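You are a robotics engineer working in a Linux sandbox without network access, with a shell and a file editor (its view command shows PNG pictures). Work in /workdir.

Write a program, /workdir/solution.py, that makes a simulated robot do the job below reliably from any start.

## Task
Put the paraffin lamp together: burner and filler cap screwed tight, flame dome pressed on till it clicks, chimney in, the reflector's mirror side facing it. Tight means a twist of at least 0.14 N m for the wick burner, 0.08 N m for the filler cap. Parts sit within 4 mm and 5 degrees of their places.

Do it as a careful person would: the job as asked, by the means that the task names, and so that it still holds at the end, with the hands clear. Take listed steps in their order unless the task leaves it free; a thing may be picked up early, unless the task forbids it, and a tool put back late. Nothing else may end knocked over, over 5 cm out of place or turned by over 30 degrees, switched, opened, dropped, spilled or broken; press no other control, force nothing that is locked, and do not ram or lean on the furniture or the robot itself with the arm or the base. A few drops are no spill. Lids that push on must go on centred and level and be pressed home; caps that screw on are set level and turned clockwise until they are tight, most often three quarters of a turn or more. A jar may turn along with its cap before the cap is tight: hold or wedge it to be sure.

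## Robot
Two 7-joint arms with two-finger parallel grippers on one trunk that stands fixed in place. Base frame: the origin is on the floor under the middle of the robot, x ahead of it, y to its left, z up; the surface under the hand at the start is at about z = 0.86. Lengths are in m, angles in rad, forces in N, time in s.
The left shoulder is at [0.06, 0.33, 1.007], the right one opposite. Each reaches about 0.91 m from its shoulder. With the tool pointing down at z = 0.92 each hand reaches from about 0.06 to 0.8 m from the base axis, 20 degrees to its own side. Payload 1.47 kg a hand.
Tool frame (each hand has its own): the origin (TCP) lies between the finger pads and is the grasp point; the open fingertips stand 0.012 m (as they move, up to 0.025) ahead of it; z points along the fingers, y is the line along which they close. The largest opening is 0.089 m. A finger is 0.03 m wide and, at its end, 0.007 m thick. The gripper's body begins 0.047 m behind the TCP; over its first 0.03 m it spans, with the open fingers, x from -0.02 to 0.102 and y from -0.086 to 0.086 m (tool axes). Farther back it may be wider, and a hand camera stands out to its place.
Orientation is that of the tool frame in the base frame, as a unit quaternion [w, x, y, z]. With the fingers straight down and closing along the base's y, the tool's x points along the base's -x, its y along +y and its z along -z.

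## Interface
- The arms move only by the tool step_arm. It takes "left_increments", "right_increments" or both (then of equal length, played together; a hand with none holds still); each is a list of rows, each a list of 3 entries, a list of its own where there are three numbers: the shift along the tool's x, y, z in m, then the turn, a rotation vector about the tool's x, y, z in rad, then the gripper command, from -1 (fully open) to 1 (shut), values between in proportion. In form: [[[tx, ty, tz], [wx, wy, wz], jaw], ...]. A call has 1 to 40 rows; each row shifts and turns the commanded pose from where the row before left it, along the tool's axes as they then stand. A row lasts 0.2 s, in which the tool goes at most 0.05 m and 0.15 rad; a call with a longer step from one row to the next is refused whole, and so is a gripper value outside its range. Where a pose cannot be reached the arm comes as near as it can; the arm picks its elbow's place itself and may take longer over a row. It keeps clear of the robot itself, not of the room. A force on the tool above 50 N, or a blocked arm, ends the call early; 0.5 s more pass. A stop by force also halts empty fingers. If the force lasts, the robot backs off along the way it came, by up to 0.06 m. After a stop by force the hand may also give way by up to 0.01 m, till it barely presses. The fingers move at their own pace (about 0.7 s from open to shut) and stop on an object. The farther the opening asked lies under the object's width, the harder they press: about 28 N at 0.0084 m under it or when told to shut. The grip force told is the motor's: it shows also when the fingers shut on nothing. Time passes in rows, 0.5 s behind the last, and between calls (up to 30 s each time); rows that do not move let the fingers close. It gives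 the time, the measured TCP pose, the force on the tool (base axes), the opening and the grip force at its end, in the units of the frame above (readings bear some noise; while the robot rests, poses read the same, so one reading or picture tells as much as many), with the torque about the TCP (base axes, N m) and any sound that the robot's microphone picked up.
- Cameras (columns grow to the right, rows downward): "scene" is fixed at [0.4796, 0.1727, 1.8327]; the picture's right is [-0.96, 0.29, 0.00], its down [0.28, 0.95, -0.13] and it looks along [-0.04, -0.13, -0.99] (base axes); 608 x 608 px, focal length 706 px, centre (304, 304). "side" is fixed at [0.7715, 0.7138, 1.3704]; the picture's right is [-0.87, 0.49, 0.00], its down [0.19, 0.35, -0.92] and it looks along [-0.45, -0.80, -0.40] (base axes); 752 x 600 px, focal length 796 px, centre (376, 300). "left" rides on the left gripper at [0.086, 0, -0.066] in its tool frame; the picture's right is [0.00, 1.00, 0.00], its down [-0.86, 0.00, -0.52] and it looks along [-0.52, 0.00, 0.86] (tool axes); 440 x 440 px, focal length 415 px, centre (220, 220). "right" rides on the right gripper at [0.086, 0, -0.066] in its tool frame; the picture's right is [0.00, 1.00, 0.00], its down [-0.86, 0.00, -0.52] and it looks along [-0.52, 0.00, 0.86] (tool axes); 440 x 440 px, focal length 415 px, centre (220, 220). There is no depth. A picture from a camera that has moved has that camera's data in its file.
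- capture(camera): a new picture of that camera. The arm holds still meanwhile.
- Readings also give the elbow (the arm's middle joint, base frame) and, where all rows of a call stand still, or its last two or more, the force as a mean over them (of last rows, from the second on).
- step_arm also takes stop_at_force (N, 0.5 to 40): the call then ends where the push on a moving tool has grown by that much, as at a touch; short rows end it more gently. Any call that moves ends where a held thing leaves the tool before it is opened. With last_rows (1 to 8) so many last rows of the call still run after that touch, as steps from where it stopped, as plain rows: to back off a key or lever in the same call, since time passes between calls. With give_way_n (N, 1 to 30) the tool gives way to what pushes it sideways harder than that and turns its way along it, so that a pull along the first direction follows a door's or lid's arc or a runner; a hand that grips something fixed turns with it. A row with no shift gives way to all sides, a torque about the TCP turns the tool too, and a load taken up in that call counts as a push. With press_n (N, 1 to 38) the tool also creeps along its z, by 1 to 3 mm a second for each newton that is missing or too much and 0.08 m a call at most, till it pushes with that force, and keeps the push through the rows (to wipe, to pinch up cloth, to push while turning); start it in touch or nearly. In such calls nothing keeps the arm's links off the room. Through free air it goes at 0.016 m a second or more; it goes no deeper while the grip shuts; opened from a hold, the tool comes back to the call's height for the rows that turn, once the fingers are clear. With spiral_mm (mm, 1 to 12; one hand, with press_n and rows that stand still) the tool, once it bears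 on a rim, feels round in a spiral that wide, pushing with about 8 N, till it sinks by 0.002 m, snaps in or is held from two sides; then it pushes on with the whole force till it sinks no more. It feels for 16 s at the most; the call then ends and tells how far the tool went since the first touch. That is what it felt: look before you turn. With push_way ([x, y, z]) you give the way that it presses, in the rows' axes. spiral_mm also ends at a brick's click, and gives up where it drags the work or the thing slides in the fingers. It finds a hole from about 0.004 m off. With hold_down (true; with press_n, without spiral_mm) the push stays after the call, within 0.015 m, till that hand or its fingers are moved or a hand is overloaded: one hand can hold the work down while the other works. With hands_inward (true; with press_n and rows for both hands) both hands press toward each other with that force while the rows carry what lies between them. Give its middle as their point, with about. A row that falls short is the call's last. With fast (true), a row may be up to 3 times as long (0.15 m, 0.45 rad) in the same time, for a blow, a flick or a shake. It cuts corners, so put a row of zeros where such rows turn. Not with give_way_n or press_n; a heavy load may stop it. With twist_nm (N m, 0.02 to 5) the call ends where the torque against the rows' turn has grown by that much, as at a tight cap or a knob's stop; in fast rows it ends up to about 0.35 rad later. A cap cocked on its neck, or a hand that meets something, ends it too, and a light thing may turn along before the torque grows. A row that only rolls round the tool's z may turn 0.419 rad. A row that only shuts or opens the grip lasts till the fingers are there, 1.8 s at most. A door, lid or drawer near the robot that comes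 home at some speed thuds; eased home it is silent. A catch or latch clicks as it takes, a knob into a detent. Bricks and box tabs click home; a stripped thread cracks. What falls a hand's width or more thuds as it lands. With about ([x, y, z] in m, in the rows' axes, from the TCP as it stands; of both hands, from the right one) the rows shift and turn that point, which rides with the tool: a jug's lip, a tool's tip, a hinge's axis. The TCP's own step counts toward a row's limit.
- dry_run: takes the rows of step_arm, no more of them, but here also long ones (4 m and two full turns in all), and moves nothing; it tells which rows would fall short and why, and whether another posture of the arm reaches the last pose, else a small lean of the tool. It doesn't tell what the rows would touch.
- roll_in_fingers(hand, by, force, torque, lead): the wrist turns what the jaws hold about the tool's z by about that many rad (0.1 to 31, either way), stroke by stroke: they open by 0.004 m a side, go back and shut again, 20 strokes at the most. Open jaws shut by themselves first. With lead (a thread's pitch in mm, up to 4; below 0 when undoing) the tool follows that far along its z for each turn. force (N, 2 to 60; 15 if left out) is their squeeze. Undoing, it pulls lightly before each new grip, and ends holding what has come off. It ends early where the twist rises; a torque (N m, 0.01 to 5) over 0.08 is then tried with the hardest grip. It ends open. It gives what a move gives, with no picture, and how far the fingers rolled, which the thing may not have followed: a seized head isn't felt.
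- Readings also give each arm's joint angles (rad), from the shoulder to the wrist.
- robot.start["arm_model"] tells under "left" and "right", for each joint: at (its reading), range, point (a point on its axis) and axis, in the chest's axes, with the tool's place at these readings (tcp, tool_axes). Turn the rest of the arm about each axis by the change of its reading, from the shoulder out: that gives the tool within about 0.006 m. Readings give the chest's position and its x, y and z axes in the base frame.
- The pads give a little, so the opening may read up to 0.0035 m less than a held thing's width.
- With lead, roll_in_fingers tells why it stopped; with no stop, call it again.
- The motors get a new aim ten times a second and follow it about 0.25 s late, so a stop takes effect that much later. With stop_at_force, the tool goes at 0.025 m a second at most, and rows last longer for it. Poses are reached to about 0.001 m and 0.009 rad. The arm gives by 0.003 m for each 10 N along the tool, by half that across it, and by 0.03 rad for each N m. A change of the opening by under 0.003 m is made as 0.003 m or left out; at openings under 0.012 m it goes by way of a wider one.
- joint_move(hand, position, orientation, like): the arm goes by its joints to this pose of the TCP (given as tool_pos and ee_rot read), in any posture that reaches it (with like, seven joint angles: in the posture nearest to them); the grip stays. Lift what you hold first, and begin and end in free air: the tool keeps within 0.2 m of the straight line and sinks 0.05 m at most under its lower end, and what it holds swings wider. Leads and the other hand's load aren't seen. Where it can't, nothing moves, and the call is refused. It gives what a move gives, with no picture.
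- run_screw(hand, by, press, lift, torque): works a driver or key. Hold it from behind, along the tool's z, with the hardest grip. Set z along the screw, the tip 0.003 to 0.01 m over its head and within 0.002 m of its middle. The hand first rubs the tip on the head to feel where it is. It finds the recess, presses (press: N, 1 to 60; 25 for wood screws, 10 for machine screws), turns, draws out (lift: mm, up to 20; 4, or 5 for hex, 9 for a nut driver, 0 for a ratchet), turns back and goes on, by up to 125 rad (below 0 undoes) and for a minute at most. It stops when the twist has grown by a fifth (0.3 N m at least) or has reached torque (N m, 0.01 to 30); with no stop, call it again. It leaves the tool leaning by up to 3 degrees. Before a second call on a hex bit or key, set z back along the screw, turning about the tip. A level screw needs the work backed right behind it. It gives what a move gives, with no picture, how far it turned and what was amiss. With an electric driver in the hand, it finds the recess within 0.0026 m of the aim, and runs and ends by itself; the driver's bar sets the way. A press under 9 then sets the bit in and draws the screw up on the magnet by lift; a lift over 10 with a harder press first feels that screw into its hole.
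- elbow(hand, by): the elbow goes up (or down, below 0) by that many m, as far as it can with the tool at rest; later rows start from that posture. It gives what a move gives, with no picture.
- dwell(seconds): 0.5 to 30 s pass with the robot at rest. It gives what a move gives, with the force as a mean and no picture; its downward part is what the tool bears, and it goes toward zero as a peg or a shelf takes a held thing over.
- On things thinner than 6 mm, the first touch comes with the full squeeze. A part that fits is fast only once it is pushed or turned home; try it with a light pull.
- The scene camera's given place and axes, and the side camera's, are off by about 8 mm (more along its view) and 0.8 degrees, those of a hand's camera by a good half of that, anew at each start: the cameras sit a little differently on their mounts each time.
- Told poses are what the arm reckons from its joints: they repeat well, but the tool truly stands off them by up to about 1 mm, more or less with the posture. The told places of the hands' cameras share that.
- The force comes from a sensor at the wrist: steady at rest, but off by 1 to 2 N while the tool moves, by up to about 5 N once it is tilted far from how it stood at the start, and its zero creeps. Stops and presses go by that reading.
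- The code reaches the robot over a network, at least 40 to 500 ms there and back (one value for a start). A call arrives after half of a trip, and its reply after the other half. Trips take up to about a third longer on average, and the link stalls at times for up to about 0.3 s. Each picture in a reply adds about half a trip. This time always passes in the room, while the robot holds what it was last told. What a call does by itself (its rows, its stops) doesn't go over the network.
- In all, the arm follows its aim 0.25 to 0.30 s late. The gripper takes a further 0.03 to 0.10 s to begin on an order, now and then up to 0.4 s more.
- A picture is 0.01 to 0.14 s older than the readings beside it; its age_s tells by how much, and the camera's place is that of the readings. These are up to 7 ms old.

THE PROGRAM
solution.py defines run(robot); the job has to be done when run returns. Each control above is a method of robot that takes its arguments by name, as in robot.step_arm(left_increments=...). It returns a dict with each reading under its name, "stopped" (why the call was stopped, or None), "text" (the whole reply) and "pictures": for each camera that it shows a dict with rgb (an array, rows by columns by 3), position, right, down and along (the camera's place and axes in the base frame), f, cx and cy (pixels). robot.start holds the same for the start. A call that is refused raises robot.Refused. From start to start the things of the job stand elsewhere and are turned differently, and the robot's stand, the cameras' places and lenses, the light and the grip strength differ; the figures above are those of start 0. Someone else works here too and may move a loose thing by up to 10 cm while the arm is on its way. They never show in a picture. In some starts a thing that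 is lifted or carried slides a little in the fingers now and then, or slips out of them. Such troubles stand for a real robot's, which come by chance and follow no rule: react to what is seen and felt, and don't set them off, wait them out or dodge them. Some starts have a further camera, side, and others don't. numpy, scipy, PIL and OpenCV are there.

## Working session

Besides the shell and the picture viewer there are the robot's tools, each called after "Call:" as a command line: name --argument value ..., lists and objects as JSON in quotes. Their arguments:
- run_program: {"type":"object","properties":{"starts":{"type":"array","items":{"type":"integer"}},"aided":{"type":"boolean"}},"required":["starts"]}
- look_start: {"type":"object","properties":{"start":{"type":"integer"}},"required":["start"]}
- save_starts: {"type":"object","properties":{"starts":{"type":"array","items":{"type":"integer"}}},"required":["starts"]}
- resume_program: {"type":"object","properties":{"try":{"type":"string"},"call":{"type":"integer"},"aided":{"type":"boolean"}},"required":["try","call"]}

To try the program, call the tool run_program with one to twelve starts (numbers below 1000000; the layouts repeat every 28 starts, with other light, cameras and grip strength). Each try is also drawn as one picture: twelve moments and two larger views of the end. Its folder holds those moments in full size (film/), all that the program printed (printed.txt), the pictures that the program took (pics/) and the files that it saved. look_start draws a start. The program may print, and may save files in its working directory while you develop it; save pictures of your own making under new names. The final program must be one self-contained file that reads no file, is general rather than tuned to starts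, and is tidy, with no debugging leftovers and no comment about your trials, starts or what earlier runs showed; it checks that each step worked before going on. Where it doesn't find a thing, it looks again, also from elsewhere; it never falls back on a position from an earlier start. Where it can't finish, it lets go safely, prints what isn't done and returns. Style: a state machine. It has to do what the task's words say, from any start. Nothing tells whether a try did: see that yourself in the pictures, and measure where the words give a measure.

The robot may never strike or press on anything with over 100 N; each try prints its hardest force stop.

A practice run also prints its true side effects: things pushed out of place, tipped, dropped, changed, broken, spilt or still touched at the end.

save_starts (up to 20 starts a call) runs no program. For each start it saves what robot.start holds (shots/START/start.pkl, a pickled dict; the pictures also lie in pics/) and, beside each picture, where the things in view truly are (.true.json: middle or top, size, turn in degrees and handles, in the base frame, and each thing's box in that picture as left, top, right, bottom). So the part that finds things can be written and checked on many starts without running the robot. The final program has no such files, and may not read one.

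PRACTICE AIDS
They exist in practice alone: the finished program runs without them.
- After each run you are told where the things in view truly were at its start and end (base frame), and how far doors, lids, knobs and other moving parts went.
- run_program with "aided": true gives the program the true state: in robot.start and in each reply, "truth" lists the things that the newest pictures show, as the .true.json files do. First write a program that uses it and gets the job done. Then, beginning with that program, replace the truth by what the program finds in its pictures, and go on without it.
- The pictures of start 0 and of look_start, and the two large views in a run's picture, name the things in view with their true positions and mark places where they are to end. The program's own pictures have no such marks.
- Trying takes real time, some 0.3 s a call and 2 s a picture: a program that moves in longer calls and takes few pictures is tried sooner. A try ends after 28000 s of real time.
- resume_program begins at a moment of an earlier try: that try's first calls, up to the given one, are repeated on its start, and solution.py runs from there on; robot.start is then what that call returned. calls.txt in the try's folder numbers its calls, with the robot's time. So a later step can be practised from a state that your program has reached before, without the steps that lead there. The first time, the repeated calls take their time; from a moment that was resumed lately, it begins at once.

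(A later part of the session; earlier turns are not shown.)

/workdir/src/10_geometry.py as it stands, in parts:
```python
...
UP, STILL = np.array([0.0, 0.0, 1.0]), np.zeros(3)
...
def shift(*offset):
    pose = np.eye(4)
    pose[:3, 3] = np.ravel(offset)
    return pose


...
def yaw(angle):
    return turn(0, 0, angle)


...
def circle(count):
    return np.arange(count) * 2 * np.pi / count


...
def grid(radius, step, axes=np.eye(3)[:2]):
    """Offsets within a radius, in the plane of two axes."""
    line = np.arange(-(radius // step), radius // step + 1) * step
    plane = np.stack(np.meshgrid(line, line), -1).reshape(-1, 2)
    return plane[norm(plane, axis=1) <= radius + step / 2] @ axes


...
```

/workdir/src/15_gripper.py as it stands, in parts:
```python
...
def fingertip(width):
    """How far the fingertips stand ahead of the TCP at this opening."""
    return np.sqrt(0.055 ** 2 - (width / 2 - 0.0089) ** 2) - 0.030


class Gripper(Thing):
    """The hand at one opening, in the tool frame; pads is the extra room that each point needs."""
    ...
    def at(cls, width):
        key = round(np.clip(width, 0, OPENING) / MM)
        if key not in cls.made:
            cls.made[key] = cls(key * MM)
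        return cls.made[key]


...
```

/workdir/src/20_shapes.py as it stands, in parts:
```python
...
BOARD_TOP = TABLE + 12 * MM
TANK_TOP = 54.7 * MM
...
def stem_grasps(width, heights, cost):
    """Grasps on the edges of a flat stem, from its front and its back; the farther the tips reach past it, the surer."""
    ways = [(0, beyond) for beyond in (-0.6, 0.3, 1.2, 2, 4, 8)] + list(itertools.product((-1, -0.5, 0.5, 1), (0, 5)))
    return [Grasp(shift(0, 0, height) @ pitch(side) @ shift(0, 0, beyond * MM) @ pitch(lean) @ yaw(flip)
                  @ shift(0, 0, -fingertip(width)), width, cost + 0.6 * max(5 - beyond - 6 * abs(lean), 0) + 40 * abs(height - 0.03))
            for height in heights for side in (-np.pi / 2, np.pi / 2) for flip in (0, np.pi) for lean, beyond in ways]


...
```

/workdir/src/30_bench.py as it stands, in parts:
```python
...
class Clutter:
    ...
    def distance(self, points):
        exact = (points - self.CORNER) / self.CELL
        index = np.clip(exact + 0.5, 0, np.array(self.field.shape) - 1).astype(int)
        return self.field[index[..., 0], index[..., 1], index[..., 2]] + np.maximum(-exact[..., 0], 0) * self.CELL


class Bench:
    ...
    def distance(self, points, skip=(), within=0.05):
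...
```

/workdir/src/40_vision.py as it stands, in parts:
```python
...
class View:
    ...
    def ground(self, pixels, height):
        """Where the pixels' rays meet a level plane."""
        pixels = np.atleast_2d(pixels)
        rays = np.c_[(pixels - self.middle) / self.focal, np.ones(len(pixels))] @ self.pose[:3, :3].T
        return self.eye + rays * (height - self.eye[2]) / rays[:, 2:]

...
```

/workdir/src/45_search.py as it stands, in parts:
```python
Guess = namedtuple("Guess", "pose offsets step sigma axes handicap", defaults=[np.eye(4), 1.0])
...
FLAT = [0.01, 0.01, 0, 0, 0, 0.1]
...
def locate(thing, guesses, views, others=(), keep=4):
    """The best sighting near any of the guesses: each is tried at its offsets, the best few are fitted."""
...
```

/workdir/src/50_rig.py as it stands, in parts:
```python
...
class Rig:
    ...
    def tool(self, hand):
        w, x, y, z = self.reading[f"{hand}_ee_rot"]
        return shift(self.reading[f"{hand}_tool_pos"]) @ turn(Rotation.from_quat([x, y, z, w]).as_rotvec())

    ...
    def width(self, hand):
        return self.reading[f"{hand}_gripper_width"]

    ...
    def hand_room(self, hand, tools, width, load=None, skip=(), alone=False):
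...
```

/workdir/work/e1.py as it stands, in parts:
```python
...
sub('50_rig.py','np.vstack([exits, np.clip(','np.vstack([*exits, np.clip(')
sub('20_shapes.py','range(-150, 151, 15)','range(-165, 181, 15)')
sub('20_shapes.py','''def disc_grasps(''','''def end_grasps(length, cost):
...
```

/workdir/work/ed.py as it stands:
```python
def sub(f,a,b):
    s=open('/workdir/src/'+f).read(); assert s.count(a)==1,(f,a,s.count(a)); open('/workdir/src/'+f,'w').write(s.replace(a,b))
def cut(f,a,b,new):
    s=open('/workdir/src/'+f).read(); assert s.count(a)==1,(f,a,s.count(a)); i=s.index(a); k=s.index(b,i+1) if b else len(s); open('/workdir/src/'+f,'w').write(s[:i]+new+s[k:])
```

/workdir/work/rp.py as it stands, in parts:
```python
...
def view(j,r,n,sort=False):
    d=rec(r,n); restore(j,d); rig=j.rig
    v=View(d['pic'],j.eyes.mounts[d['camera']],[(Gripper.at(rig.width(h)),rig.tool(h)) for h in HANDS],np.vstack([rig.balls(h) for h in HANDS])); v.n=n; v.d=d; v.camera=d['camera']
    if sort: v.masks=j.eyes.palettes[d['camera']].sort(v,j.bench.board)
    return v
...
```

```bash
cd /workdir && cat src/50_rig.py
```

```text
# --------------------------------------------------------------------------
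# Moving the arms
# --------------------------------------------------------------------------

Load = namedtuple("Load", "part grasp")
Move = namedtuple("Move", "cost path joints")


class Rig:
    """The robot's controls and readings, and the room that its arms have."""
    PARKED = {hand: np.array([1.05 * side, -0.55, 0, 1.65, 0, 2.1, 0]) for hand, side in zip(HANDS, (1, -1))}
    TRAVEL_MARGIN = 0.025

    def __init__(self, robot, bench):
        self.robot, self.bench, self.reading = robot, bench, robot.start
        chest = np.array(robot.start["chest position"])
        self.arms = {hand: Arm(robot.start["arm_model"][hand], chest) for hand in HANDS}
        self.posts = [(np.array([-0.03, 0.0]), 0.06, 2.0)] + [(arm.shoulder[:2], 0.09, 1.08) for arm in self.arms.values()]
        self.aim = {hand: self.tool(hand) for hand in HANDS}
        self.jaws = {hand: OPENING for hand in HANDS}
        self.load = {hand: None for hand in HANDS}
        self.goal, self.shunned = dict(self.aim), {hand: [] for hand in HANDS}
        self.clicked = self.settled = False
        self.random = np.random.default_rng(0)

    # Readings

    def tool(self, hand):
        w, x, y, z = self.reading[f"{hand}_ee_rot"]
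        return shift(self.reading[f"{hand}_tool_pos"]) @ turn(Rotation.from_quat([x, y, z, w]).as_rotvec())

    def joints(self, hand):
        return self.arms[hand].signs * self.reading[f"{hand}_joint angles"]

    def width(self, hand):
        return self.reading[f"{hand}_gripper_width"]

    def force(self, hand):
        return np.array(self.reading[f"{hand}_wrist_force"])

    def torque(self, hand):
        return np.array(self.reading[f"{hand}_wrist_torque"])

    def balls(self, hand):
        return np.c_[self.arms[hand].balls(self.joints(hand))[0], Arm.RADII]

    def outline(self, hands):
        """What these arms put in a camera's way: their grippers with their poses, and their balls."""
        return ([(Gripper.at(self.width(hand)), self.tool(hand)) for hand in hands],
                np.vstack([np.zeros((0, 4))] + [self.balls(hand) for hand in hands]))

    @contextlib.contextmanager
    def supposing(self, hand, joints, width):
        """Lets plans be made as if this arm stood in another posture."""
        actual, arm = self.reading, self.arms[hand]
        tool = arm.forward(joints)[0][0]
        self.reading = {**actual, f"{hand}_joint angles": arm.signs * joints, f"{hand}_gripper_width": width,
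                        f"{hand}_tool_pos": tool[:3, 3], f"{hand}_ee_rot": quaternion(tool)}
        yield
        self.reading = actual

    def call(self, control, **arguments):
        """Runs a control that moves or waits; tells why it was stopped, if it was."""
        self.reading = getattr(self.robot, control)(**arguments)
        self.settled = control == "dwell"
        self.clicked |= any(sound in str(self.reading.get("heard")) for sound in ("snap", "click"))
        for hand, load in self.load.items():
            if load and self.width(hand) < max(load.grasp.width - 0.012, 0.2 * load.grasp.width):
                self.unload(hand)
                load.part.pose, self.aim[hand] = None, self.tool(hand)
                raise Trouble(f"the {load.part.name} slipped out")
            if load:
                load.part.pose = self.tool(hand) @ inv(load.grasp.pose)
        return self.reading["stopped"]

    def hold(self, hand, part, width):
        """Notes that the part, where it is now, rides with this hand."""
        self.load[hand], part.held = Load(part, Grasp(inv(part.pose) @ self.tool(hand), width, 0.0)), True

    def unload(self, hand):
        self.load[hand].part.held, self.load[hand] = False, None

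    def settle(self):
        if not self.settled:
            self.call("dwell", seconds=0.5)

    # Room

    def room(self, hand, points, skip, within, alone):
        """Distances from points to all that this arm must not touch; alone leaves the other arm out."""
        result = self.bench.distance(points, skip, within)
        for place, radius, top in self.posts:
            if norm(place - self.arms[hand].shoulder[:2]) > 0:
                result = np.minimum(result, post_distance(points, place, radius, top))
        if not alone:
            other = OTHER[hand]
            balls = self.balls(other)
            squares = (points ** 2).sum(-1)[..., None] + (balls[:, :3] ** 2).sum(1) - 2 * points @ balls[:, :3].T
            result = np.minimum(result, (np.sqrt(np.abs(squares)) - balls[:, 3]).min(-1) - 0.02)
            result = np.minimum(result, Gripper.at(self.width(other)).distance(points, self.tool(other), within + 0.02) - 0.02)
            if self.load[other] and self.load[other].part not in skip:
                part, grasp = self.load[other]
                result = np.minimum(result, part.distance(points, self.tool(other) @ inv(grasp.pose)) - 0.02)
        return result

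    def hand_room(self, hand, tools, width, load=None, skip=(), alone=False):
        gripper = Gripper.at(width)
        points, pads = gripper.points, gripper.pads
        if load:
            points = np.vstack([points, carry(inv(load.grasp.pose), load.part.points)])
            pads = np.pad(pads, (0, len(load.part.points)))
        result = (tools[:, 2, :3] @ points.T - pads).min(1) + tools[:, 2, 3] - TABLE
        above = np.flatnonzero(result > -0.01)
        for batch in np.array_split(above, len(above) // 200 + 1) if len(above) else ():
            result[batch] = (self.room(hand, carry(tools[batch], points), skip, 0.05, alone) - pads).min(1)
        return result

    def arm_room(self, hand, joints, skip=(), alone=False):
        arm = self.arms[hand]
        centres, tools = arm.balls(joints), arm.forward(joints)[0]
        result = (self.room(hand, centres, skip, 0.14, alone) - Arm.RADII).min(1)
        front = carry(tools, np.array([[0, 0, -0.01], [0, 0, -0.08], [0.07, 0, -0.08], [0, 0, -0.17]]))
        to_upper_arm = (norm(front[:, :, None] - centres[:, None, :4], axis=-1) - Arm.RADII[:4]).min((1, 2))
        to_base = post_distance(front, arm.shoulder[:2], 0.09, 1.08).min(1)
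        return np.minimum(result, np.minimum(to_upper_arm, to_base) - 0.06)

    def moves(self, hand, paths, width, skip=(), alone=False, margin=1.5 * MM, seeds=None):
        """For each path (straight steps through a few tool poses) the easiest Move, or None."""
        arm, count = self.arms[hand], paths.shape[1]
        spare = np.full(len(paths), 0.05)
        for k in np.roll(np.arange(count), -2):
            open_paths = np.flatnonzero(spare >= margin)
            spare[open_paths] = np.minimum(spare[open_paths], self.hand_room(hand, paths[open_paths, k], width, None, skip, alone))
        owners = np.flatnonzero(spare >= margin)
        starts = arm.seeds(paths[owners, 0]) if seeds is None else np.tile(seeds, (len(owners), 1, 1))
        owners, joints = np.repeat(owners, starts.shape[1]), starts.reshape(-1, 1, 7)
        costs = 1.5 * np.exp(-(spare[owners] - margin) / 0.005)
        for pose in self.shunned[hand]:
            costs += 8 / (1 + norm((paths[owners, 0] - pose) * [1.5, 1.5, 1.5, 50], axis=(1, 2)))
        for k in range(count):
            if not len(owners):
                break
            step, good = arm.solve(paths[owners, k], joints[:, -1], 8 if k else 24)
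            good &= (np.abs(step - joints[:, -1]).max(1) < 0.7) | (k == 0)
            owners, costs, joints = owners[good], costs[good], np.concatenate([joints, step[:, None]], 1)[good]
            if len(owners):
                room = self.arm_room(hand, joints[:, -1], skip, alone)
                costs += (arm.strain(joints[:, -1]) + np.exp(-np.maximum(room, 0) / 0.02)) / count
                good = room > max(margin, 0.005)
                owners, costs, joints = owners[good], costs[good], joints[good]
        result = [None] * len(paths)
        for i in np.argsort(-costs):
            result[owners[i]] = Move(costs[i], paths[owners[i]], joints[i, 1:])
        return result

    # Travel through free air

    def exits(self, hand, postures, scatter):
        """Postures with the tool drawn back and lifted, more or less straight, from where it is in the given ones."""
        arm, ways = self.arms[hand], list(itertools.product((0, 0.06), (0.025, 0.06, 0.1, 0.2)))
        goals = np.vstack([shift(up * self.random.normal(UP, scatter)) @ arm.forward(postures)[0] @ shift(-back * UP)
                           for back, up in ways])
        return arm.solve(goals, np.tile(postures, (len(ways), 1)))[0]

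    def route(self, hand, goal, direct):
        """Postures that lead clear of everything to the goal: a lazily checked road map. A load is kept low."""
        arm, start = self.arms[hand], self.joints(hand)

        def room(joints):
            hands = self.hand_room(hand, arm.forward(joints)[0], self.width(hand), self.load[hand])
            return np.minimum(hands, self.arm_room(hand, joints))

        def is_free(joints):
            ramps = at_ends + 0.12 * arm.length(joints[:, None] - ends)
            return room(joints) >= np.minimum(ramps.min(1), self.TRAVEL_MARGIN) - 2 * MM

        def is_open(a, b):
            line = np.linspace(a, b, int(arm.length(b - a) / 0.008) + 3)[1:-1]
            return all(is_free(line[k::4]).all() for k in (2, 0, 1, 3) if len(line) > k)

        ends = np.array([start, goal])
        at_ends = room(ends)
        if direct and is_open(start, goal):
            return [goal]
        for count in (60, 150, 300):
            exits = [self.exits(hand, np.linspace(start, goal, 4), scatter) for scatter in np.linspace(0, 0.8, count // 35)]
            shares = np.clip(self.random.uniform(-0.4, 1.4, (count, 1)), 0, 1)
            noise = self.random.normal([0, -0.5, 0, 0, 0, 0.3, 0], 1, (count, 7)) * self.random.uniform(0.05, count / 150, (count, 1))
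            nodes = np.vstack([*exits, np.clip(start + shares * (goal - start) + noise, Arm.LOW, Arm.HIGH)])
            nodes = np.vstack([ends, nodes[is_free(nodes)]])
            heights = arm.forward(nodes)[0][:, 2, 3] * bool(self.load[hand])
            climbs = 5 * np.maximum(heights - heights[:2].max(), 0)
            lengths, checked = arm.length(nodes[:, None] - nodes) + climbs[:, None] + climbs + 0.15, set()
            lengths[0, 1] = lengths[1, 0] = np.inf
            for _ in range(count):
                total, before = dijkstra(lengths, indices=1, return_predecessors=True)
                if np.isinf(total[0]):
                    break
                chain = [0]
                while chain[-1] != 1:
                    chain.append(before[chain[-1]])
                for a, b in zip(chain, chain[1:]):
                    if (a, b) not in checked and not is_open(nodes[a], nodes[b]):
                        lengths[a, b] = lengths[b, a] = np.inf
                        break
                    checked.add((a, b))
                else:
                    return nodes[chain[1:]]
        raise self.dead_end(hand, f"no clear way for the {hand} arm")

    def travel(self, hand, goal):
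        """Goes to a posture; where the robot refuses a stretch, another way is sought."""
        self.goal[hand] = self.arms[hand].forward(goal)[0][0]
        for direct in (True, False, False):
            if all(self.hop(hand, self.joints(hand), posture) for posture in self.route(hand, goal, direct)):
                return
        raise self.dead_end(hand, f"the {hand} arm refused a move")

    def hop(self, hand, start, goal, splits=3):
        """One straight move of the joints, in halves if it bulges too much; tells whether the robot made it."""
        arm, middle = self.arms[hand], (start + goal) / 2
        tools = arm.forward(np.linspace(start, goal, 9))[0]
        places = tools[:, :3, 3]
        bulge = norm(places - np.linspace(places[0], places[-1], 9), axis=1).max()
        sag = places[[0, -1], 2].min() - places[:, 2].min()
        if not splits or (bulge < 0.1 and sag < 0.03 and np.abs(goal - start).max() < 2.5):
            with contextlib.suppress(self.robot.Refused):
                stopped = self.call("joint_move", hand=hand, position=places[-1].tolist(),
                                    orientation=quaternion(tools[-1]).tolist(), like=(arm.signs * goal).tolist())
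                self.aim[hand] = self.tool(hand) if stopped else tools[-1]
                if stopped:
                    raise Trouble(f"the {hand} arm was stopped: {stopped}")
                return True
        return splits > 0 and self.hop(hand, start, middle, splits - 1) and self.hop(hand, middle, goal, splits - 1)

    def is_parked(self, hand):
        return np.abs(self.joints(hand) - self.PARKED[hand]).max() < 0.4

    def park(self, hand):
        """Takes an arm out of the way; if it is hemmed in, the other one goes first and this one feels its way out."""
        if self.is_parked(hand):
            return
        try:
            self.travel(hand, self.PARKED[hand])
        except Blocked:
            self.travel(OTHER[hand], self.PARKED[OTHER[hand]])
            self.slide(hand, shift(0.015 * UP) @ self.aim[hand] @ shift(-0.015 * UP), guard=4)
            self.travel(hand, self.PARKED[hand])

    def come_to(self, hand, posture, opening):
        """Parks the other arm unless it holds something, and brings this one to a posture."""
        if not self.load[OTHER[hand]]:
            self.park(OTHER[hand])
        self.grip(hand, opening)
        self.travel(hand, posture)

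    def dead_end(self, hand, reason):
        """The trouble to raise when the goal of this hand's last travel has proved bad. It is shunned from now on."""
        self.shunned[hand].append(self.goal[hand])
        return Blocked(reason)

    # Straight moves and the fingers

    def rows(self, hand, rows, **options):
        """Runs rows of (shift, turn, opening); tells why they were stopped, if they were."""
        goal, increments = self.aim[hand], []
        for offset, vector, opening in rows:
            goal = goal @ shift(offset) @ turn(vector)
            increments.append([[*map(float, offset)], [*map(float, vector)], float(1 - 2 * opening / OPENING)])
        self.jaws[hand] = rows[-1][2]
        try:
            stopped = self.call("step_arm", **{f"{hand}_increments": increments}, **options)
        except self.robot.Refused as refusal:
            raise Trouble(f"the {hand} arm refused a move: {refusal}") from refusal
        self.aim[hand] = self.tool(hand) if stopped else goal
        return stopped

    def slide(self, hand, goal, stride=0.012, guard=None, swivel=0.06):
        """Goes straight to a pose. With a guard (N) it tells whether a touch ended the move."""
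        start = self.aim[hand]
        span = max(norm(goal[:3, 3] - start[:3, 3]) / stride, norm(rotation_vector(inv(start) @ goal)) / swivel)
        poses = [between(start, goal, share) for share in np.linspace(0, 1, min(int(span), 39) + 2)]
        steps = [inv(a) @ b for a, b in zip(poses, poses[1:])]
        rows = [(step[:3, 3], rotation_vector(step), self.jaws[hand]) for step in steps]
        stopped = self.rows(hand, rows, **({"stop_at_force": guard} if guard else {}))
        if "left the tool" in str(stopped) and not self.load[hand]:
            return self.slide(hand, goal, stride, guard, swivel)
        if not guard and (stopped or norm(self.tool(hand)[:3, 3] - goal[:3, 3]) > 0.008):
            raise Trouble(f"the {hand} hand did not get through: {stopped}")
        if stopped:
            way = (goal - start)[:3, 3]
            self.aim[hand] = between(start, goal, (self.tool(hand) - start)[:3, 3] @ way / (way @ way))
        return bool(stopped)

    def grip(self, hand, opening):
        opening = float(np.clip(opening, 0, OPENING))
        if abs(opening - self.jaws[hand]) > 0.5 * MM:
            self.rows(hand, [(STILL, STILL, opening)])

    def easing(self, hand, opening):
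        """Rows that take any push and twist off the tool and then open the fingers."""
        step = inv(self.aim[hand]) @ self.tool(hand)
        return [(step[:3, 3], rotation_vector(step), self.jaws[hand]), (STILL, STILL, opening)]

    def relax(self, hand, opening):
        self.rows(hand, self.easing(hand, opening))

    def wind(self, hand, push, span, twist):
        """Grips, pushes, and rolls clockwise until the twist has grown by that much; tells how far it rolled."""
        count, middle = int(np.ceil(span / 0.15)), self.aim[hand] @ yaw(span / 2)
        rows = [(STILL, STILL, 0), (push, STILL, 0)] + [(STILL, span / count * UP, 0)] * count
        if self.rows(hand, rows, twist_nm=twist):
            return span / 2 + rotation_vector(inv(middle) @ self.tool(hand))[2]
        return span

    def wind_back(self, hand, goal, opening):
        """Lets go, and rolls anticlockwise to a pose on the same axis."""
        angle = (rotation_vector(inv(goal) @ self.tool(hand))[2] + 0.5) % (2 * np.pi) - 0.5
        count, rest = int(abs(angle) / 0.3) + 1, inv(self.tool(hand) @ yaw(-angle)) @ goal
        self.rows(hand, self.easing(hand, opening) + [(STILL, -angle / count * UP, opening)] * count
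                  + [(rest[:3, 3], rotation_vector(rest), opening)])


def post_distance(points, place, radius, top):
    aside = np.hypot(points[..., 0] - place[0], points[..., 1] - place[1]) - radius
    return np.hypot(np.maximum(aside, 0), np.maximum(points[..., 2] - top, 0)) + np.minimum(aside, 0) * (points[..., 2] < top)
```

```bash
cd /workdir && cat src/55_eyes.py src/60_planner.py
```

```text
# --------------------------------------------------------------------------
# Looking
# --------------------------------------------------------------------------

class Eyes:
    """Takes the pictures and keeps the places of the things up to date."""
    LEVEL = np.array([[0.0, 0, 1, 0], [-1, 0, 0, 0], [0, -1, 0, 0], [0, 0, 0, 1]])

    def __init__(self, rig, bench):
        self.rig, self.bench, self.palettes, self.lenses = rig, bench, {}, {}
        self.dead_ends, self.doubted, self.last_seen = {part: [] for part in bench.parts}, STILL, {}
        self.mounts = {hand: Estimate([5 * MM, 5 * MM, 9 * MM] + [0.008] * 3) for hand in HANDS}
        self.mounts["scene"] = Estimate([8 * MM, 8 * MM, 15 * MM] + [0.014] * 3)

    def look(self, camera):
        rig = self.rig
        rig.settle()
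        view = View(rig.robot.capture(camera=camera)["pictures"][camera], self.mounts[camera], *rig.outline(HANDS))
        if camera in HANDS:
            self.lenses[camera] = inv(rig.tool(camera)) @ view.told
        if camera in self.palettes:
            self.sort(camera, view)
        return view

    def sort(self, camera, view):
        view.masks = self.palettes[camera].sort(view, self.bench.board)
        self.bench.clutter.carve(view, view.masks["bare"])

    def visit(self, thing, pose, distance, earlier=(), hands=HANDS, slopes=(40, 55, 70), lower=0.0):
        """With a hand's camera, takes the picture of a thing that adds most to the earlier views."""
        rig, middle, others = self.rig, thing.centre(pose) - lower * UP, self.bench.things([thing])
        stations = list(itertools.product(circle(16), np.radians(slopes), (1, 1.3, 1.7)))
        cameras = np.array([shift(middle) @ yaw(way) @ pitch(slope) @ self.LEVEL @ yaw(roll)
                            @ shift(0, 0.05 * far * distance, -far * distance)
                            for way, slope, far in stations for roll in circle(4)])
        costs, known = np.repeat([1.5 * far for *_, far in stations], 4), np.zeros((6, 6))
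        costs += self.rig.random.uniform(0, 0.3, len(costs))
        for view in earlier:
            apart = np.arccos(np.clip(cameras[:, :3, 2] @ unit(middle - view.eye), -1, 1))
            costs += 2 * np.exp(-(apart / 0.7) ** 2) + 10 * (apart < 0.35)
            costs += np.exp(-(norm(rotation_vector(inv(view.pose) @ cameras), axis=1) / 1.2) ** 2)
            known += insight(thing, pose, view.eye, view.hands, view.balls, others)
        choices = []
        for hand in hands:
            busy = [other for other in HANDS if rig.load[other]]
            tools = cameras @ inv(self.lenses[hand] @ self.mounts[hand].pose)
            moves = rig.moves(hand, tools[:, None], OPENING, alone=not busy, margin=0.03)
            efforts = [move.cost + 0.7 * rig.arms[hand].length(move.joints[0] - rig.joints(hand)) if move else np.inf
                       for move in moves] + costs + 0.35 * (not rig.is_parked(OTHER[hand]))
            for i in efforts.reshape(-1, 4).argmin(1) + 4 * np.arange(len(stations)):
                if efforts[i] < efforts.min() + 5:
                    news = insight(thing, pose, cameras[i, :3, 3], *rig.outline(busy), others)
                    choices.append((efforts[i] + 3 * np.log(doubt(known + news)), hand, moves[i].joints[0]))
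        for _, hand, joints in sorted(choices, key=lambda choice: choice[0])[:4]:
            with contextlib.suppress(Blocked):
                rig.come_to(hand, joints, OPENING)
                return self.look(hand)
        raise Blocked("no hand can get a view")

    # The tank and the cameras

    def find_tank(self):
        """Finds the tank and its board in whichever picture shows them."""
        board, tank = self.bench.board, self.bench.tank
        views = {camera: self.look(camera) for camera in ("scene", *HANDS)}
        for view in views.values():
            across = int(0.12 / view.pixel_size(view.ground(view.middle, BOARD_TOP + TANK_TOP)[0]))
            red = cv2.blur(red_pixels(view).astype(np.float32), (across, across))
            place = view.ground(np.unravel_index(red.argmax(), red.shape)[::-1], BOARD_TOP + TANK_TOP)[0] - TANK_TOP * UP
            seen = locate(tank, [Guess(shift(place) @ yaw(a), grid(0.03, 0.003), 0.003, FLAT) for a in circle(36)], [view])
            if red.max() > 0.3 and seen.agreement > 0.7 * tank.sure:
                tank.pose = seen.pose
                guesses = [Guess(tank.pose @ yaw(a), grid(0.1, 0.008), 0.008, FLAT) for a in circle(120)]
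                board.pose = locate(board, guesses, [view], [tank]).pose
                return views["scene"]
        raise Trouble("the tank is not to be seen")

    def calibrate(self):
        """Finds the tank, and from views all round it how each camera sits on its mount."""
        board, tank = self.bench.board, self.bench.tank
        views = {"scene": [self.find_tank()], "left": [], "right": []}
        for hand in HANDS:
            for _ in range(4):
                views[hand].append(self.visit(tank, tank.pose, 0.32, views[hand], [hand], (45, 60, 80)))
        every = sum(views.values(), [])
        for view in every:
            guesses = [Guess(shift(depth * view.pose[:3, 2]) @ tank.pose, grid(0.04, 0.003, view.pose[:3, :2].T), 0.003,
                             [0.01] * 3 + [0.02] * 3) for depth in np.arange(-3, 4) * 8 * MM]
            error = tank.pose @ inv(locate(tank, guesses, [view], keep=3).pose)
            view.slack.change = np.r_[carry(error, view.eye)[0] - view.eye, rotation_vector(error)]
            view.update()
        subjects = {thing: Estimate(FLAT, thing.pose, thing.pose) for thing in (tank, board)}
        for looseness in (30, 2, 1, 1):
            for view in every:
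                view.slack.sigma = looseness * View.SLACK
            fit(subjects, every, [tank, board], cameras=["slack", "mount"])
            tank.pose, board.pose = subjects[tank].pose, subjects[board].pose
        if any(norm(view.slack.change[:3]) > 4 * MM or sighting(tank, tank.pose, [view]).agreement < 0.7 * tank.sure
               for view in every):
            raise Trouble("the pictures of the tank do not fit together")
        for camera, own in views.items():
            self.palettes[camera] = Palette(own, self.bench)
            for view in own:
                self.sort(camera, view)

    def look_round(self):
        """Looks at the table on both sides, where the pictures so far leave room for something tall."""
        bench = self.bench
        for place in itertools.product((0.27, 0.5), (-0.4, 0.4), [TABLE]):
            bench.clutter.rebuild(bench.things())
            if bench.clutter.distance(place + 0.2 * UP) < 0.08:
                with contextlib.suppress(Blocked):
                    self.visit(bench.tank, shift(*place), 0.45)

    def follow(self, thing, views):
        """Where the tank or the board is now; it is searched for if it has been moved."""
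        near = [Guess(thing.pose, grid(0.006, 0.002), 0.002, FLAT)]
        seen = locate(thing, near, views, self.bench.things())
        if seen.agreement < 0.9 * thing.sure:
            far = [Guess(thing.pose @ yaw(a), grid(0.13, 0.004), 0.004, FLAT) for a in np.linspace(-0.8, 0.8, 9)]
            seen = max(seen, locate(thing, far, views), key=lambda s: s.evidence)
        if seen.agreement < 0.5 * thing.sure:
            raise Trouble(f"the {thing.name} is not where it was")
        return seen.pose

    # Loose parts

    def survey(self, wanted):
        """Checks the known places in the scene picture and finds the wanted parts whose places are not known."""
        bench = self.bench
        scene = self.look("scene")
        tank, board = (self.follow(thing, [scene]) for thing in (bench.tank, bench.board))
        if norm(bench.tank.cloud(tank) - bench.tank.cloud(), axis=1).max() > 0.008:
            bench.move_tank(tank)
        if norm(bench.board.cloud(board) - bench.board.cloud(), axis=1).max() > 0.008:
            bench.board.pose = board
        for part in wanted:
            if not (part.lost or part.mounted or part.pose is None or self.is_still_there(part, scene)):
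                part.hint, part.lost = part.pose, True
            if part.lost:
                part.pose, part.lost, part.mounted = None, False, False
        for part in sorted(wanted, key=lambda part: (part.is_round, -part.radius)):
            if part.pose is not None or self.find(part, scene):
                self.last_seen[part] = scene

    def is_still_there(self, part, view):
        guess = Guess(part.pose, grid(0.004, 0.001), 0.001, [2 * MM, 2 * MM, 0, 0, 0, 0])
        hidden = view.hidden(part.cloud(), self.bench.things([part])).mean() > 0.7
        return hidden or locate(part, [guess], [view], self.bench.things()).agreement > 0.2

    def homes(self, part):
        """Guesses for the part in its stand, and where it was last seen or carried."""
        return [Guess(pose, grid(0.006, 0.002), 0.002, FREE if part.is_round else SLOTTED, pose)
                for pose in [part.hint, *self.bench.stands(part)] if pose is not None]

    def clues(self, part, view):
        """Masks of where the part may be: what has changed since this camera last saw it, and its colour."""
        before = self.last_seen.get(part)
        if before and before.mount is view.mount:
            change = cv2.GaussianBlur(tints(view) - tints(before), (0, 0), 1) * [1, 3, 0.6]
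            yield norm(change - np.median(change, axis=(0, 1)), axis=2) > 0.17
        yield view.masks[part.colour]

    def candidates(self, part, view):
        """Poses in which the part may be, the likeliest first: its homes, and what this view hints at."""
        bench = self.bench
        yield from (guess.pose for guess in self.homes(part))
        for mask in self.clues(part, view):
            ranked = []
            for strength, place in patches(part, view, mask, bench)[:12]:
                guesses = resting_guesses(part.rests, place, bench, part.radius / 2 + 0.004, 0.003)
                seen = locate(part, guesses, [view], bench.things(), keep=2)
                share = sample(mask.astype(np.float32), view.project(part.cloud(seen.pose))[None]).mean()
                if self.is_fresh(part, seen.pose):
                    ranked.append((seen.evidence * min(share / 0.4, 1) * (0.1 + strength), seen.pose))
            yield from (pose for _, pose in sorted(ranked, key=lambda entry: -entry[0])[:3])

    def is_fresh(self, part, pose):
        return all(norm(part.centre(pose) - place) > 0.025 for place in self.dead_ends[part])

    def find(self, part, view):
        """Looks closely at the likely places until one turns out to hold the part."""
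        self.bench.clutter.rebuild(self.bench.things())
        for pose in self.candidates(part, view):
            with contextlib.suppress(Blocked):
                if self.is_fresh(part, pose) and self.inspect(part, pose):
                    self.dead_ends[part].clear()
                    return True
            self.dead_ends[part].append(part.centre(pose))
        return False

    def search(self, part):
        """Looks over the table with the hands' cameras."""
        for y, x in itertools.product((0, 0.3, -0.3), (0.4, 0.7)):
            with contextlib.suppress(Blocked):
                if self.find(part, self.visit(part, shift(x, y, BOARD_TOP), 0.4, slopes=(50, 65, 80))):
                    return True
        self.dead_ends[part].clear()
        return False

    def inspect(self, part, pose):
        """Takes views of a likely place, the closer the nearer it is to the board; tells whether they show the part."""
        bench, views, place = self.bench, [], part.centre(pose)
        others, guesses = bench.things([part]), resting_guesses(part.rests, place, bench, 0.03 + 0.4 * part.radius, 0.002)
        guesses += [guess for guess in self.homes(part) if norm(part.centre(guess.pose) - place) < 0.05]
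        distance = max(0.17 + 1.2 * part.radius, min(0.05 + 1.5 * bench.board.distance(place[None])[0], 0.35))
        for count in range(4):
            views.append(self.visit(part, pose, distance, views))
            if count == (2 if part.hint is None else 0):
                guesses += resting_guesses(part.leans(), place, bench, 0.015 + part.radius / 4, 0.001 + part.radius / 25)
            seen = locate(part, guesses, views, others, keep=6 + 3 * count)
            if seen.agreement < part.sure / 2:
                return False
            if count >= (1 if part.hint is None else 2):
                loose = Estimate(FREE, seen.pose, shift(part.centre(seen.pose)))
                estimate = seen.estimate if np.array_equal(seen.estimate.sigma, SLOTTED) else loose
                fit({part: estimate}, views, others, (3, 2), ["slack"])
                if self.shows(part, estimate.pose, views):
                    part.pose = part.respun(estimate.pose)
                    return True
        return False

    def shows(self, part, pose, views):
        """Whether the part stands out in this pose, in the last view and in two more than speak against it."""
        others = self.bench.things([part])
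        shares = np.array([sighting(part, pose, [view], others).agreement for view in views])
        clear = shares > part.sure - 0.07
        outline, colour = np.transpose([standing_out(part, pose, view, others) for view in views])[:, clear]
        overlap = -min(other.distance(part.cloud(pose), guards=False).min() for other in others)
        return (clear[-1] and clear.sum() - (shares < 0.6 * part.sure).sum() >= 2 and colour.mean() > -0.2
                and outline.mean() > 0.42 / len(views) and (overlap < 7 * MM or not part.is_round))

    def confirm(self, part, hand):
        """How far the part stands from its known place, as this hand's camera sees it; None if it is gone.

        A place at which the part was found again after such a doubt is not doubted twice.
        """
        guess = Guess(part.pose, grid(0.012, 0.001), 0.001, [3 * MM, 3 * MM, 0.3 * MM, 0.01, 0.01, 0.02])
        seen = locate(part, [guess], [self.look(hand)], self.bench.things())
        offset = part.centre(seen.pose) - part.centre()
        if seen.agreement > 0.7 * part.sure and norm(offset) < 8 * MM:
            return offset
        doubted, self.doubted = self.doubted, part.centre()
        return STILL if norm(doubted - self.doubted) < 4 * MM else None

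    # Parts at the lamp

    def measure(self, part, guesses, views, host):
        """Fits the part and what it goes onto in the same pictures, so that the cameras' errors cancel."""
        bench = self.bench
        base = bench.board if host is bench.board else bench.tank
        if base is bench.tank:
            bench.move_tank(self.follow(base, views))
        for view in views:
            view.slack.sigma = 4 * View.SLACK
        subjects = {thing: Estimate([2 * MM, 2 * MM, 0, 0, 0, 0.02], thing.pose, thing.pose) for thing in (base, host)}
        fit(subjects, views, bench.things(), cameras=["slack"])
        expected = Guess(part.pose, layers(grid(0.004, 0.001), UP, 2 * MM), 0.001, CALM)
        seen = locate(part, [expected] + guesses, views, bench.things(), keep=20)
        subjects[part], part.pose = seen.estimate, seen.pose
        fit(subjects, views, bench.things(), (3, 2), ["slack"])
        if base is bench.tank:
            bench.move_tank(subjects[base].pose)
        for thing, estimate in subjects.items():
            thing.pose = estimate.pose
        return sighting(part, part.pose, views, bench.things()).agreement

    def gauge(self, part, guesses, views, host, **outlook):
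        """Adds views until the part is measured beyond doubt; the more there are, the fewer edges need to show."""
        expected = part.pose
        for count in range(4):
            views.append(self.visit(part, expected, 0.2 + part.radius, views, **outlook))
            if count and self.measure(part, guesses, views, host) > part.sure - 0.05 * (count - 1):
                return True
            part.pose = expected
        return False

    def measure_load(self, hand, host):
        """Measures the held part over its goal, with the own camera and from several sides with the other hand's."""
        rig, views = self.rig, [self.look(hand)]
        (part, grasp), tool = rig.load[hand], rig.tool(hand)
        pinch = tool @ shift(0, 0, fingertip(grasp.width) - 0.008)
        slides = layers(grid(0.024, 0.0015, tool[:3, :3:2].T), tool[:3, 1], 1.5 * MM)
        guesses = [Guess(pinch @ pitch(angle) @ inv(pinch) @ part.pose, slides, 0.0015, SLIPPED, tool,
                         1.05 + abs(angle) * (0.03 / part.radius) ** 2) for angle in np.radians(np.arange(-32, 33, 4))]
        if not self.gauge(part, guesses, views, host, hands=[OTHER[hand]], slopes=(20, 35, 50), lower=part.radius / 2):
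            raise Trouble(f"the {part.name} is not to be made out in the fingers")
        rig.hold(hand, part, grasp.width)

    def measure_seated(self, part):
        """Measures a part that has been let go in its seat; tells whether it was seen there."""
        home = part.host.pose @ part.seat
        guesses = [Guess(shift(0, 0, height) @ home, grid(0.006, 0.001), 0.001, FREE, handicap=1.1)
                   for height in np.arange(7) * 2 * MM]
        return self.gauge(part, guesses, [], part.host, slopes=(30, 45))
# --------------------------------------------------------------------------
# Choosing grasps
# --------------------------------------------------------------------------

Plan = namedtuple("Plan", "cost hand part grasp pick put spot")
Stroke = namedtuple("Stroke", "cost hand tool span joints")


class Planner:
    """A move's path runs from a standoff in to the part (index 2), and from there straight up."""
    STANDOFF, RISE = 0.06, 0.045
    DETOUR = 3.0
    MEETING = shift(0.38, 0, 1.0)

    def __init__(self, rig, bench):
        self.rig, self.bench = rig, bench

    def path(self, tools):
        back = [tools @ shift(0, 0, -share * self.STANDOFF) for share in (1, 0.5, 0)]
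        return np.stack(back + [shift(share * self.RISE * UP) @ tools for share in (0.5, 1)], -3)

    def options(self, hand, part, pose, grasps, gap, alone=True):
        """The easiest move for each of the numbered grasps that can be made with the part at this pose."""
        spins, best = np.array([yaw(spin) for spin in part.spins]), {}
        for width in {grasp.width for grasp in grasps.values()}:
            numbers = [number for number, grasp in grasps.items() if grasp.width == width]
            tools = np.vstack([pose @ spins @ grasps[number].pose for number in numbers])
            clear = self.rig.hand_room(hand, tools, width, skip=[part], alone=alone) > 1.5 * MM
            moves = self.rig.moves(hand, self.path(tools[clear]), width + gap, [part], alone)
            for number, move in zip(np.repeat(numbers, len(spins))[clear], moves):
                if move and (number not in best or move.cost < best[number].cost):
                    best[number] = move
        return best

    def pairs(self, hand, part, picks, puts, spot=None):
        return [Plan(picks[n].cost + puts[n].cost + grasp.cost, hand, part, grasp, picks[n], puts[n], spot)
                for n, grasp in enumerate(part.grasps) if n in picks and n in puts]

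    def picks(self, hand, part):
        grasps = {} if self.rig.load[hand] else dict(enumerate(part.grasps))
        return self.options(hand, part, part.pose, grasps, PICK_GAP, alone=not part.held)

    def rests(self, part):
        """Poses in which the part could be set down for a new grasp."""
        spots = self.bench.free_spots(part)
        return self.bench.stands(part) + [shift(spot) @ rest for spot in spots for rest in part.steady]

    def meetings(self, part):
        """Poses in which one hand could offer the reflector to the other."""
        ways = [] if part.is_round or part.held else itertools.product((0, -0.9, 0.9), (0, -0.15, 0.15), circle(8))
        return [shift(0, y, 0) @ self.MEETING @ yaw(way) @ pitch(tilt) for tilt, y, way in ways]

    def is_meeting(self, pose):
        return pose[2, 3] >= self.MEETING[2, 3]

    def plan(self, part):
        """The best way to bring the part to its seat, or to a spot from which it can get there, or else just nearer.

        The seat takes both hands, one of them to look.
        """
        every, picks = dict(enumerate(part.grasps)), {hand: self.picks(hand, part) for hand in HANDS}
        if not any(picks.values()):
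            return None
        seats = {hand: self.options(hand, part, part.place(), every, DROP_GAP) for hand in HANDS}
        plans = [plan for hand in HANDS if part.held or not self.rig.load[OTHER[hand]]
                 for plan in self.pairs(hand, part, picks[hand], seats[hand])]
        if cheapest(plans) and cheapest(plans).cost < 2 * self.DETOUR:
            return cheapest(plans)
        for spot in self.meetings(part) + self.rests(part):
            plans += self.via(part, spot, picks, seats)
            if len(plans) > 3 and cheapest(plans).cost < 2 * self.DETOUR:
                break
        return cheapest(plans)

    def via(self, part, spot, picks, seats):
        """The best plan, if any, that brings the part to this spot; its cost counts the way on from there."""
        plans = []
        for hand in HANDS:
            puts = self.options(hand, part, spot, {n: part.grasps[n] for n in picks[hand]}, DROP_GAP)
            plans += self.pairs(hand, part, picks[hand], puts, spot)
        for plan in sorted(plans, key=lambda plan: plan.cost)[:6]:
            onward = self.onward(plan, seats)
            if onward or not self.is_meeting(spot):
                rest = onward.cost if onward else plan.cost + 10 * self.DETOUR
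                return [plan._replace(cost=max(plan.cost, rest) + self.DETOUR)]
        return []

    def onward(self, plan, seats):
        """The best way to the seat from the spot at which a plan leaves its part, or offers it to the other hand."""
        def ways(hand, pose, alone):
            grasps = {n: plan.part.grasps[n] for n in seats[hand]}
            return self.pairs(hand, plan.part, self.options(hand, plan.part, pose, grasps, PICK_GAP, alone), seats[hand])

        if not self.is_meeting(plan.spot):
            return cheapest([way for hand in HANDS for way in ways(hand, plan.spot, True)])
        with self.rig.supposing(plan.hand, plan.put.joints[-1], plan.grasp.width):
            return cheapest(ways(OTHER[plan.hand], shift(self.RISE * UP) @ plan.spot, False))

    def clearing(self, part):
        """A way for one hand to lift a neighbour out of the way, so that the other hand can get at the part."""
        plans = []
        for other, hand in itertools.product(self.bench.parts, HANDS):
            if other is not part and other.pose is not None and not other.mounted and not any(self.rig.load.values()):
                other.held = True
                freed = set(self.picks(OTHER[hand], part))
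                other.held = False
                picks = self.picks(hand, other) if freed and freed - set(self.picks(OTHER[hand], part)) else {}
                plans += self.pairs(hand, other, picks, picks)
        return cheapest(plans)

    def put(self, hand, pose):
        """The move that sets the hand's load down in this pose, if there is one."""
        part, grasp = self.rig.load[hand]
        return self.options(hand, part, pose, {0: grasp}, DROP_GAP).get(0)

    def stroke(self, part, tip, width, gap):
        """The widest free turn of a hand that stands over the part with its fingertips at this height."""
        grasp, strokes = Grasp(shift(0, 0, tip + fingertip(width)) @ pitch(np.pi), width, 0.0), []
        rolls = np.linspace(-2.3, 2.3, 93)
        for hand in HANDS:
            for move in self.options(hand, part, part.pose, {0: grasp}, gap).values():
                tools = move.path[2] @ np.array([yaw(roll - move.joints[2, 6]) for roll in rolls])
                lowest = shift(0, 0, part.host.pose[2, 3] + part.seat[2, 3] - part.pose[2, 3]) @ tools
                room = np.min([self.rig.hand_room(hand, poses, width + gap, skip=[part], alone=True)
                               for poses in (lowest, shift(self.STANDOFF / 2 * UP) @ tools)], axis=0)
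                arcs, count = ndimage.label(room > 1.5 * MM)
                if count:
                    first, last = np.flatnonzero(arcs == np.bincount(arcs)[1:].argmax() + 1)[[0, -1]]
                    span, joints = rolls[last] - rolls[first], np.r_[move.joints[0, :6], rolls[first]]
                    strokes.append(Stroke(move.cost + 1 / (span + 0.01), hand, tools[first], span, joints))
        return cheapest(strokes)


def cheapest(choices):
    return min(choices, key=lambda choice: choice.cost, default=None)
```

```bash
cd /workdir/work && cat > e_tidy.py <<'EOF'
from ed import *
sub('20_shapes.py','''                  @ shift(0, 0, -fingertip(width)), width, cost + 0.6 * max(5 - beyond - 6 * abs(lean), 0) + 40 * abs(height - 0.03))
''','''                  @ shift(0, 0, -fingertip(width)),
                  width, cost + 0.6 * max(5 - beyond - 6 * abs(lean), 0) + 40 * abs(height - 0.03))
''')
sub('50_rig.py','''        self.posts = [(np.array([-0.03, 0.0]), 0.06, 2.0)] + [(arm.shoulder[:2], 0.09, 1.08) for arm in self.arms.values()]
''','''        shoulders = [(arm.shoulder[:2], 0.09, 1.08) for arm in self.arms.values()]
        self.posts = [(np.array([-0.03, 0.0]), 0.06, 2.0)] + shoulders
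''')
sub('50_rig.py','''            result = np.minimum(result, Gripper.at(self.width(other)).distance(points, self.tool(other), within + 0.02) - 0.02)
''','''            gripper = Gripper.at(self.width(other))
            result = np.minimum(result, gripper.distance(points, self.tool(other), within + 0.02) - 0.02)
''')
sub('50_rig.py','''            open_paths = np.flatnonzero(spare >= margin)
            spare[open_paths] = np.minimum(spare[open_paths], self.hand_room(hand, paths[open_paths, k], width, None, skip, alone))
''','''            clear = np.flatnonzero(spare >= margin)
            spare[clear] = np.minimum(spare[clear], self.hand_room(hand, paths[clear, k], width, None, skip, alone))
''')
sub('50_rig.py','''            exits = [self.exits(hand, np.linspace(start, goal, 4), scatter) for scatter in np.linspace(0, 0.8, count // 35)]
''','''            scatters = np.linspace(0, 0.8, count // 35)
            exits = [self.exits(hand, np.linspace(start, goal, 4), scatter) for scatter in scatters]
''')
sub('50_rig.py','''            noise = self.random.normal([0, -0.5, 0, 0, 0, 0.3, 0], 1, (count, 7)) * self.random.uniform(0.05, count / 150, (count, 1))
''','''            noise = self.random.normal([0, -0.5, 0, 0, 0, 0.3, 0], 1, (count, 7))
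            noise *= self.random.uniform(0.05, count / 150, (count, 1))
''')
sub('55_eyes.py','''            place = view.ground(np.unravel_index(red.argmax(), red.shape)[::-1], BOARD_TOP + TANK_TOP)[0] - TANK_TOP * UP
            seen = locate(tank, [Guess(shift(place) @ yaw(a), grid(0.03, 0.003), 0.003, FLAT) for a in circle(36)], [view])
''','''            top = view.ground(np.unravel_index(red.argmax(), red.shape)[::-1], BOARD_TOP + TANK_TOP)[0]
            guesses = [Guess(shift(top - TANK_TOP * UP) @ yaw(a), grid(0.03, 0.003), 0.003, FLAT) for a in circle(36)]
            seen = locate(tank, guesses, [view])
''')
EOF
python e_tidy.py && cd .. && awk 'length>120 {print FILENAME": "FNR": "length": "$0}' src/*.py; cat work/devwrap.py; df -h /workdir | tail -1; du -sh runs
```

```text
src/15_gripper.py: 113: 121:         return np.stack([(2 * shoulder + upper) / 3, (shoulder + 2 * upper) / 3, upper, elbow, *forearm, bend, *hand], 1)
src/20_shapes.py: 121: 121:     """Grasps on the edges of a flat stem, from its front and its back; the farther the tips reach past it, the surer."""
src/50_rig.py: 330: 126:     return np.hypot(np.maximum(aside, 0), np.maximum(points[..., 2] - top, 0)) + np.minimum(aside, 0) * (points[..., 2] < top)
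src/55_eyes.py: 205: 122:         others, guesses = bench.things([part]), resting_guesses(part.rests, place, bench, 0.03 + 0.4 * part.radius, 0.002)
src/55_eyes.py: 211: 121:                 guesses += resting_guesses(part.leans(), place, bench, 0.015 + part.radius / 4, 0.001 + part.radius / 25)
src/60_planner.py: 92: 121:             return self.pairs(hand, plan.part, self.options(hand, plan.part, pose, grasps, PICK_GAP, alone), seats[hand])
src/70_job.py: 32: 122:         return [part for part in self.bench.parts if not part.done and part not in given_up and part.host not in given_up]


# ======================= development wrapper =======================
import pickle as _pk, time as _tm, traceback as _tb, os as _os
np.set_printoptions(precision=4, suppress=True, linewidth=200)
_D = dict(truth={}, n=0, job=None, log=[], t0=_tm.time())
_NAMES = {'chimney': 'lamp chimney', 'reflector': 'lamp reflector', 'tank': 'lamp tank', 'board': 'lamp board'}
_LOG = open('log.txt', 'w'); _print = print
def print(*a, **k):
    _print(*a, file=_LOG, flush=True)
    if str(a[0]).startswith(('Setback', 'Not done', 'The lamp', 'Traceback')): _print(*a, flush=True)
def _say(*a): print('%6.1f' % _D['job'].rig.reading['time_s'], *a, flush=True)
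def _err(thing, pose=None):
    pose = thing.pose if pose is None else pose
    if pose is None: return 'none'
    t = _D['truth'].get(_NAMES.get(thing.name, thing.name)); c = thing.centre(pose)
    s = 'at %s tilt %.1f' % (c.round(4), np.degrees(np.arccos(np.clip(pose[2, 2], -1, 1))))
    return s + (' | err %s tt %s' % (((c - t['centre']) * 1000).round(1), t.get('tilt')) if t else '')
class _Robot:
    def __init__(s, r): s.r = r; s.start = r.start; s.Refused = r.Refused
    def __getattr__(s, k):
        f = getattr(s.r, k)
        def g(**a):
            try: o = f(**a)
            except s.r.Refused as e: _say('   REFUSED', k, str(e)[:200]); raise
            _D['n'] += 1
            if k == 'capture':
                for t in o.get('truth') or []: _D['truth'][t['name']] = t
            if o.get('stopped') or o.get('heard'): print('%6.1f' % o['time_s'], '   #%d' % _D['n'], k, 'stop:', ('TOUCH' if 'as was asked' in str(o.get('stopped')) else 'TWIST' if 'torque grew' in str(o.get('stopped')) else o.get('stopped')), 'heard:', o.get('heard'), flush=True)
            if k != 'capture': _D['log'].append((_D['n'], k, a, {x: y for x, y in o.items() if x not in ('pictures', 'truth', 'text')}))
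            else: _D['pic'] = o
            return o
        return g
def _wrap(cls, name, after):
    f = getattr(cls, name)
    def g(self, *a, **k):
        r = f(self, *a, **k)
        try: after(self, r, *a, **k)
        except Exception: _tb.print_exc()
        return r
    g.__name__ = name; setattr(cls, name, g)
def _world():
    j = _D['job']; b = j.bench
    return dict(things={t.name: dict(pose=t.pose, held=t.held, mounted=getattr(t, 'mounted', 0), fastened=getattr(t, 'fastened', 0), done=getattr(t, 'done', 0)) for t in (b.board, b.tank, *b.parts)},
                mounts={c: m.change.copy() for c, m in j.eyes.mounts.items()}, palettes={c: (p.board, p.table) for c, p in j.eyes.palettes.items()},
                reading={x: y for x, y in j.rig.reading.items() if x not in ('pictures', 'truth', 'text')}, truth=dict(_D['truth']),
                load={h: l and (l.part.name, tuple(l.grasp)) for h, l in j.rig.load.items()})
def _looked(self, view, camera):
    view.n = _D['n']; _os.makedirs('views', exist_ok=True)
    _pk.dump(dict(n=view.n, camera=camera, state=_D.get('state'), pic=_D['pic']['pictures'][camera], **_world()), open('views/%04d.pkl' % view.n, 'wb'))
_wrap(Eyes, 'look', _looked)
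_wrap(Eyes, 'calibrate', lambda s, r: (_say('  tank', _err(s.bench.tank), 'yaw %.2f' % np.degrees(rotation_vector(s.bench.tank.pose)[2])), [_say('  mount', c, (m.change * 1000).round(1)) for c, m in s.mounts.items()]))
_wrap(Eyes, 'shows', lambda s, r, p, pose, views: _say('  shows', p.name, r, [(v.n, round(float(sighting(p, pose, [v], s.bench.things([p])).agreement), 2)) for v in views], _err(p, pose)))
_wrap(Eyes, 'inspect', lambda s, r, p, pose: r or _say('  rejected', p.name, '#%d' % _D['n'], _err(p, pose)))
_wrap(Eyes, 'confirm', lambda s, r, p, h: _say('  confirm', '#%d' % _D['n'], None if r is None else (r * 1000).round(1), _err(p)))
_wrap(Eyes, 'measure', lambda s, r, p, g, views, host: _say('  measure', round(float(r), 2), [(v.n, round(float(sighting(p, p.pose, [v], s.bench.things()).agreement), 2)) for v in views], 'misfit', (np.array(p.misfit(p.pose, host.pose @ (STAND if host is s.bench.board else p.seat))) * [1000, 1000, 57.3]).round(1), _err(p), '| tank', _err(s.bench.tank).split('|')[-1]))
_wrap(Eyes, 'is_still_there', lambda s, r, p, v: r or _say('  gone', p.name, v.n))
_wrap(Planner, 'plan', lambda s, r, p, *a, **k: _say('  plan', r and (r.hand, round(float(r.cost), 1), 'tool tilt %.0f' % np.degrees(np.arccos(-r.pick.path[2][2, 2])), 'lean %.0f' % np.degrees(np.arccos(-r.grasp.pose[2, 2])), round(r.grasp.width, 4), None if r.spot is None else r.spot[:3, 3].round(2))))
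_wrap(Planner, 'clearing', lambda s, r, p: _say('  clearing', r and (r.hand, r.part.name, round(float(r.cost), 1))))
_wrap(Planner, 'stroke', lambda s, r, *a: _say('  stroke', r and (r.hand, round(float(r.span), 2))))
_wrap(Rig, 'relax', lambda s, r, h, o: _D['state'] == 'screw' and _say('  twists', [x[3][h + '_wrist_torque'][2] for x in _D['log'][-16:]]))
_wrap(Rig, 'hold', lambda s, r, h, p, w: _say('  hold', h, s.width(h), 'part in tool', (inv(s.load[h].grasp.pose)[:3, 3] * 1000).round(1), inv(s.load[h].grasp.pose)[:3, 2].round(3)))
def _state(name):
    f = getattr(Job, name)
    def g(self):
        _D['state'] = name; _say(name.upper(), self.part and self.part.name, '#%d' % _D['n'], '(%.0f s real)' % (_tm.time() - _D['t0']))
        if name in ('choose', 'report'): _pk.dump(dict(empty=np.packbits(self.bench.clutter.empty), **_world()), open('state%04d.pkl' % _D['n'], 'wb'))
        if name == 'release': _say('  height %.1f' % (1000 * (self.part.pose[2, 3] - self.goal()[2, 3])), self.rig.force(self.hand))
        if name in _STOP and (_STOP[name] is None or self.part.name == _STOP[name]): return None
        return f(self)
    g.__name__ = name; setattr(Job, name, g)
for _n in _STATES: _state(_n)
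_hop = Rig.hop
def _drop(self, hand, start, goal, splits=3):
    load = self.load[hand]
    if load and load.part.name in _STOP.get('drop', []) and _D['state'] == 'carry':
        _STOP['drop'].remove(load.part.name); _hop(self, hand, start, start + self.random.uniform(0.1, 1.0) * (goal - start))
        _say('  TEST: letting go at', self.tool(hand)[:3, 3]); self.grip(hand, self.width(hand) + 0.02); self.settle(); self.grip(hand, 0)
    return _hop(self, hand, start, goal, splits)
Rig.hop = _drop
def run(robot):
    _D['job'] = job = Job(_Robot(robot))
    job.bench.parts.sort(key=lambda p: p.name != _STOP.get('first'))
    try: job.run()
    except Exception: print(_tb.format_exc())
    _pk.dump(_D['log'], open('calls.pkl', 'wb'))
/dev/vda        252G  5.3G   76G   7% /
3.7G	runs
```

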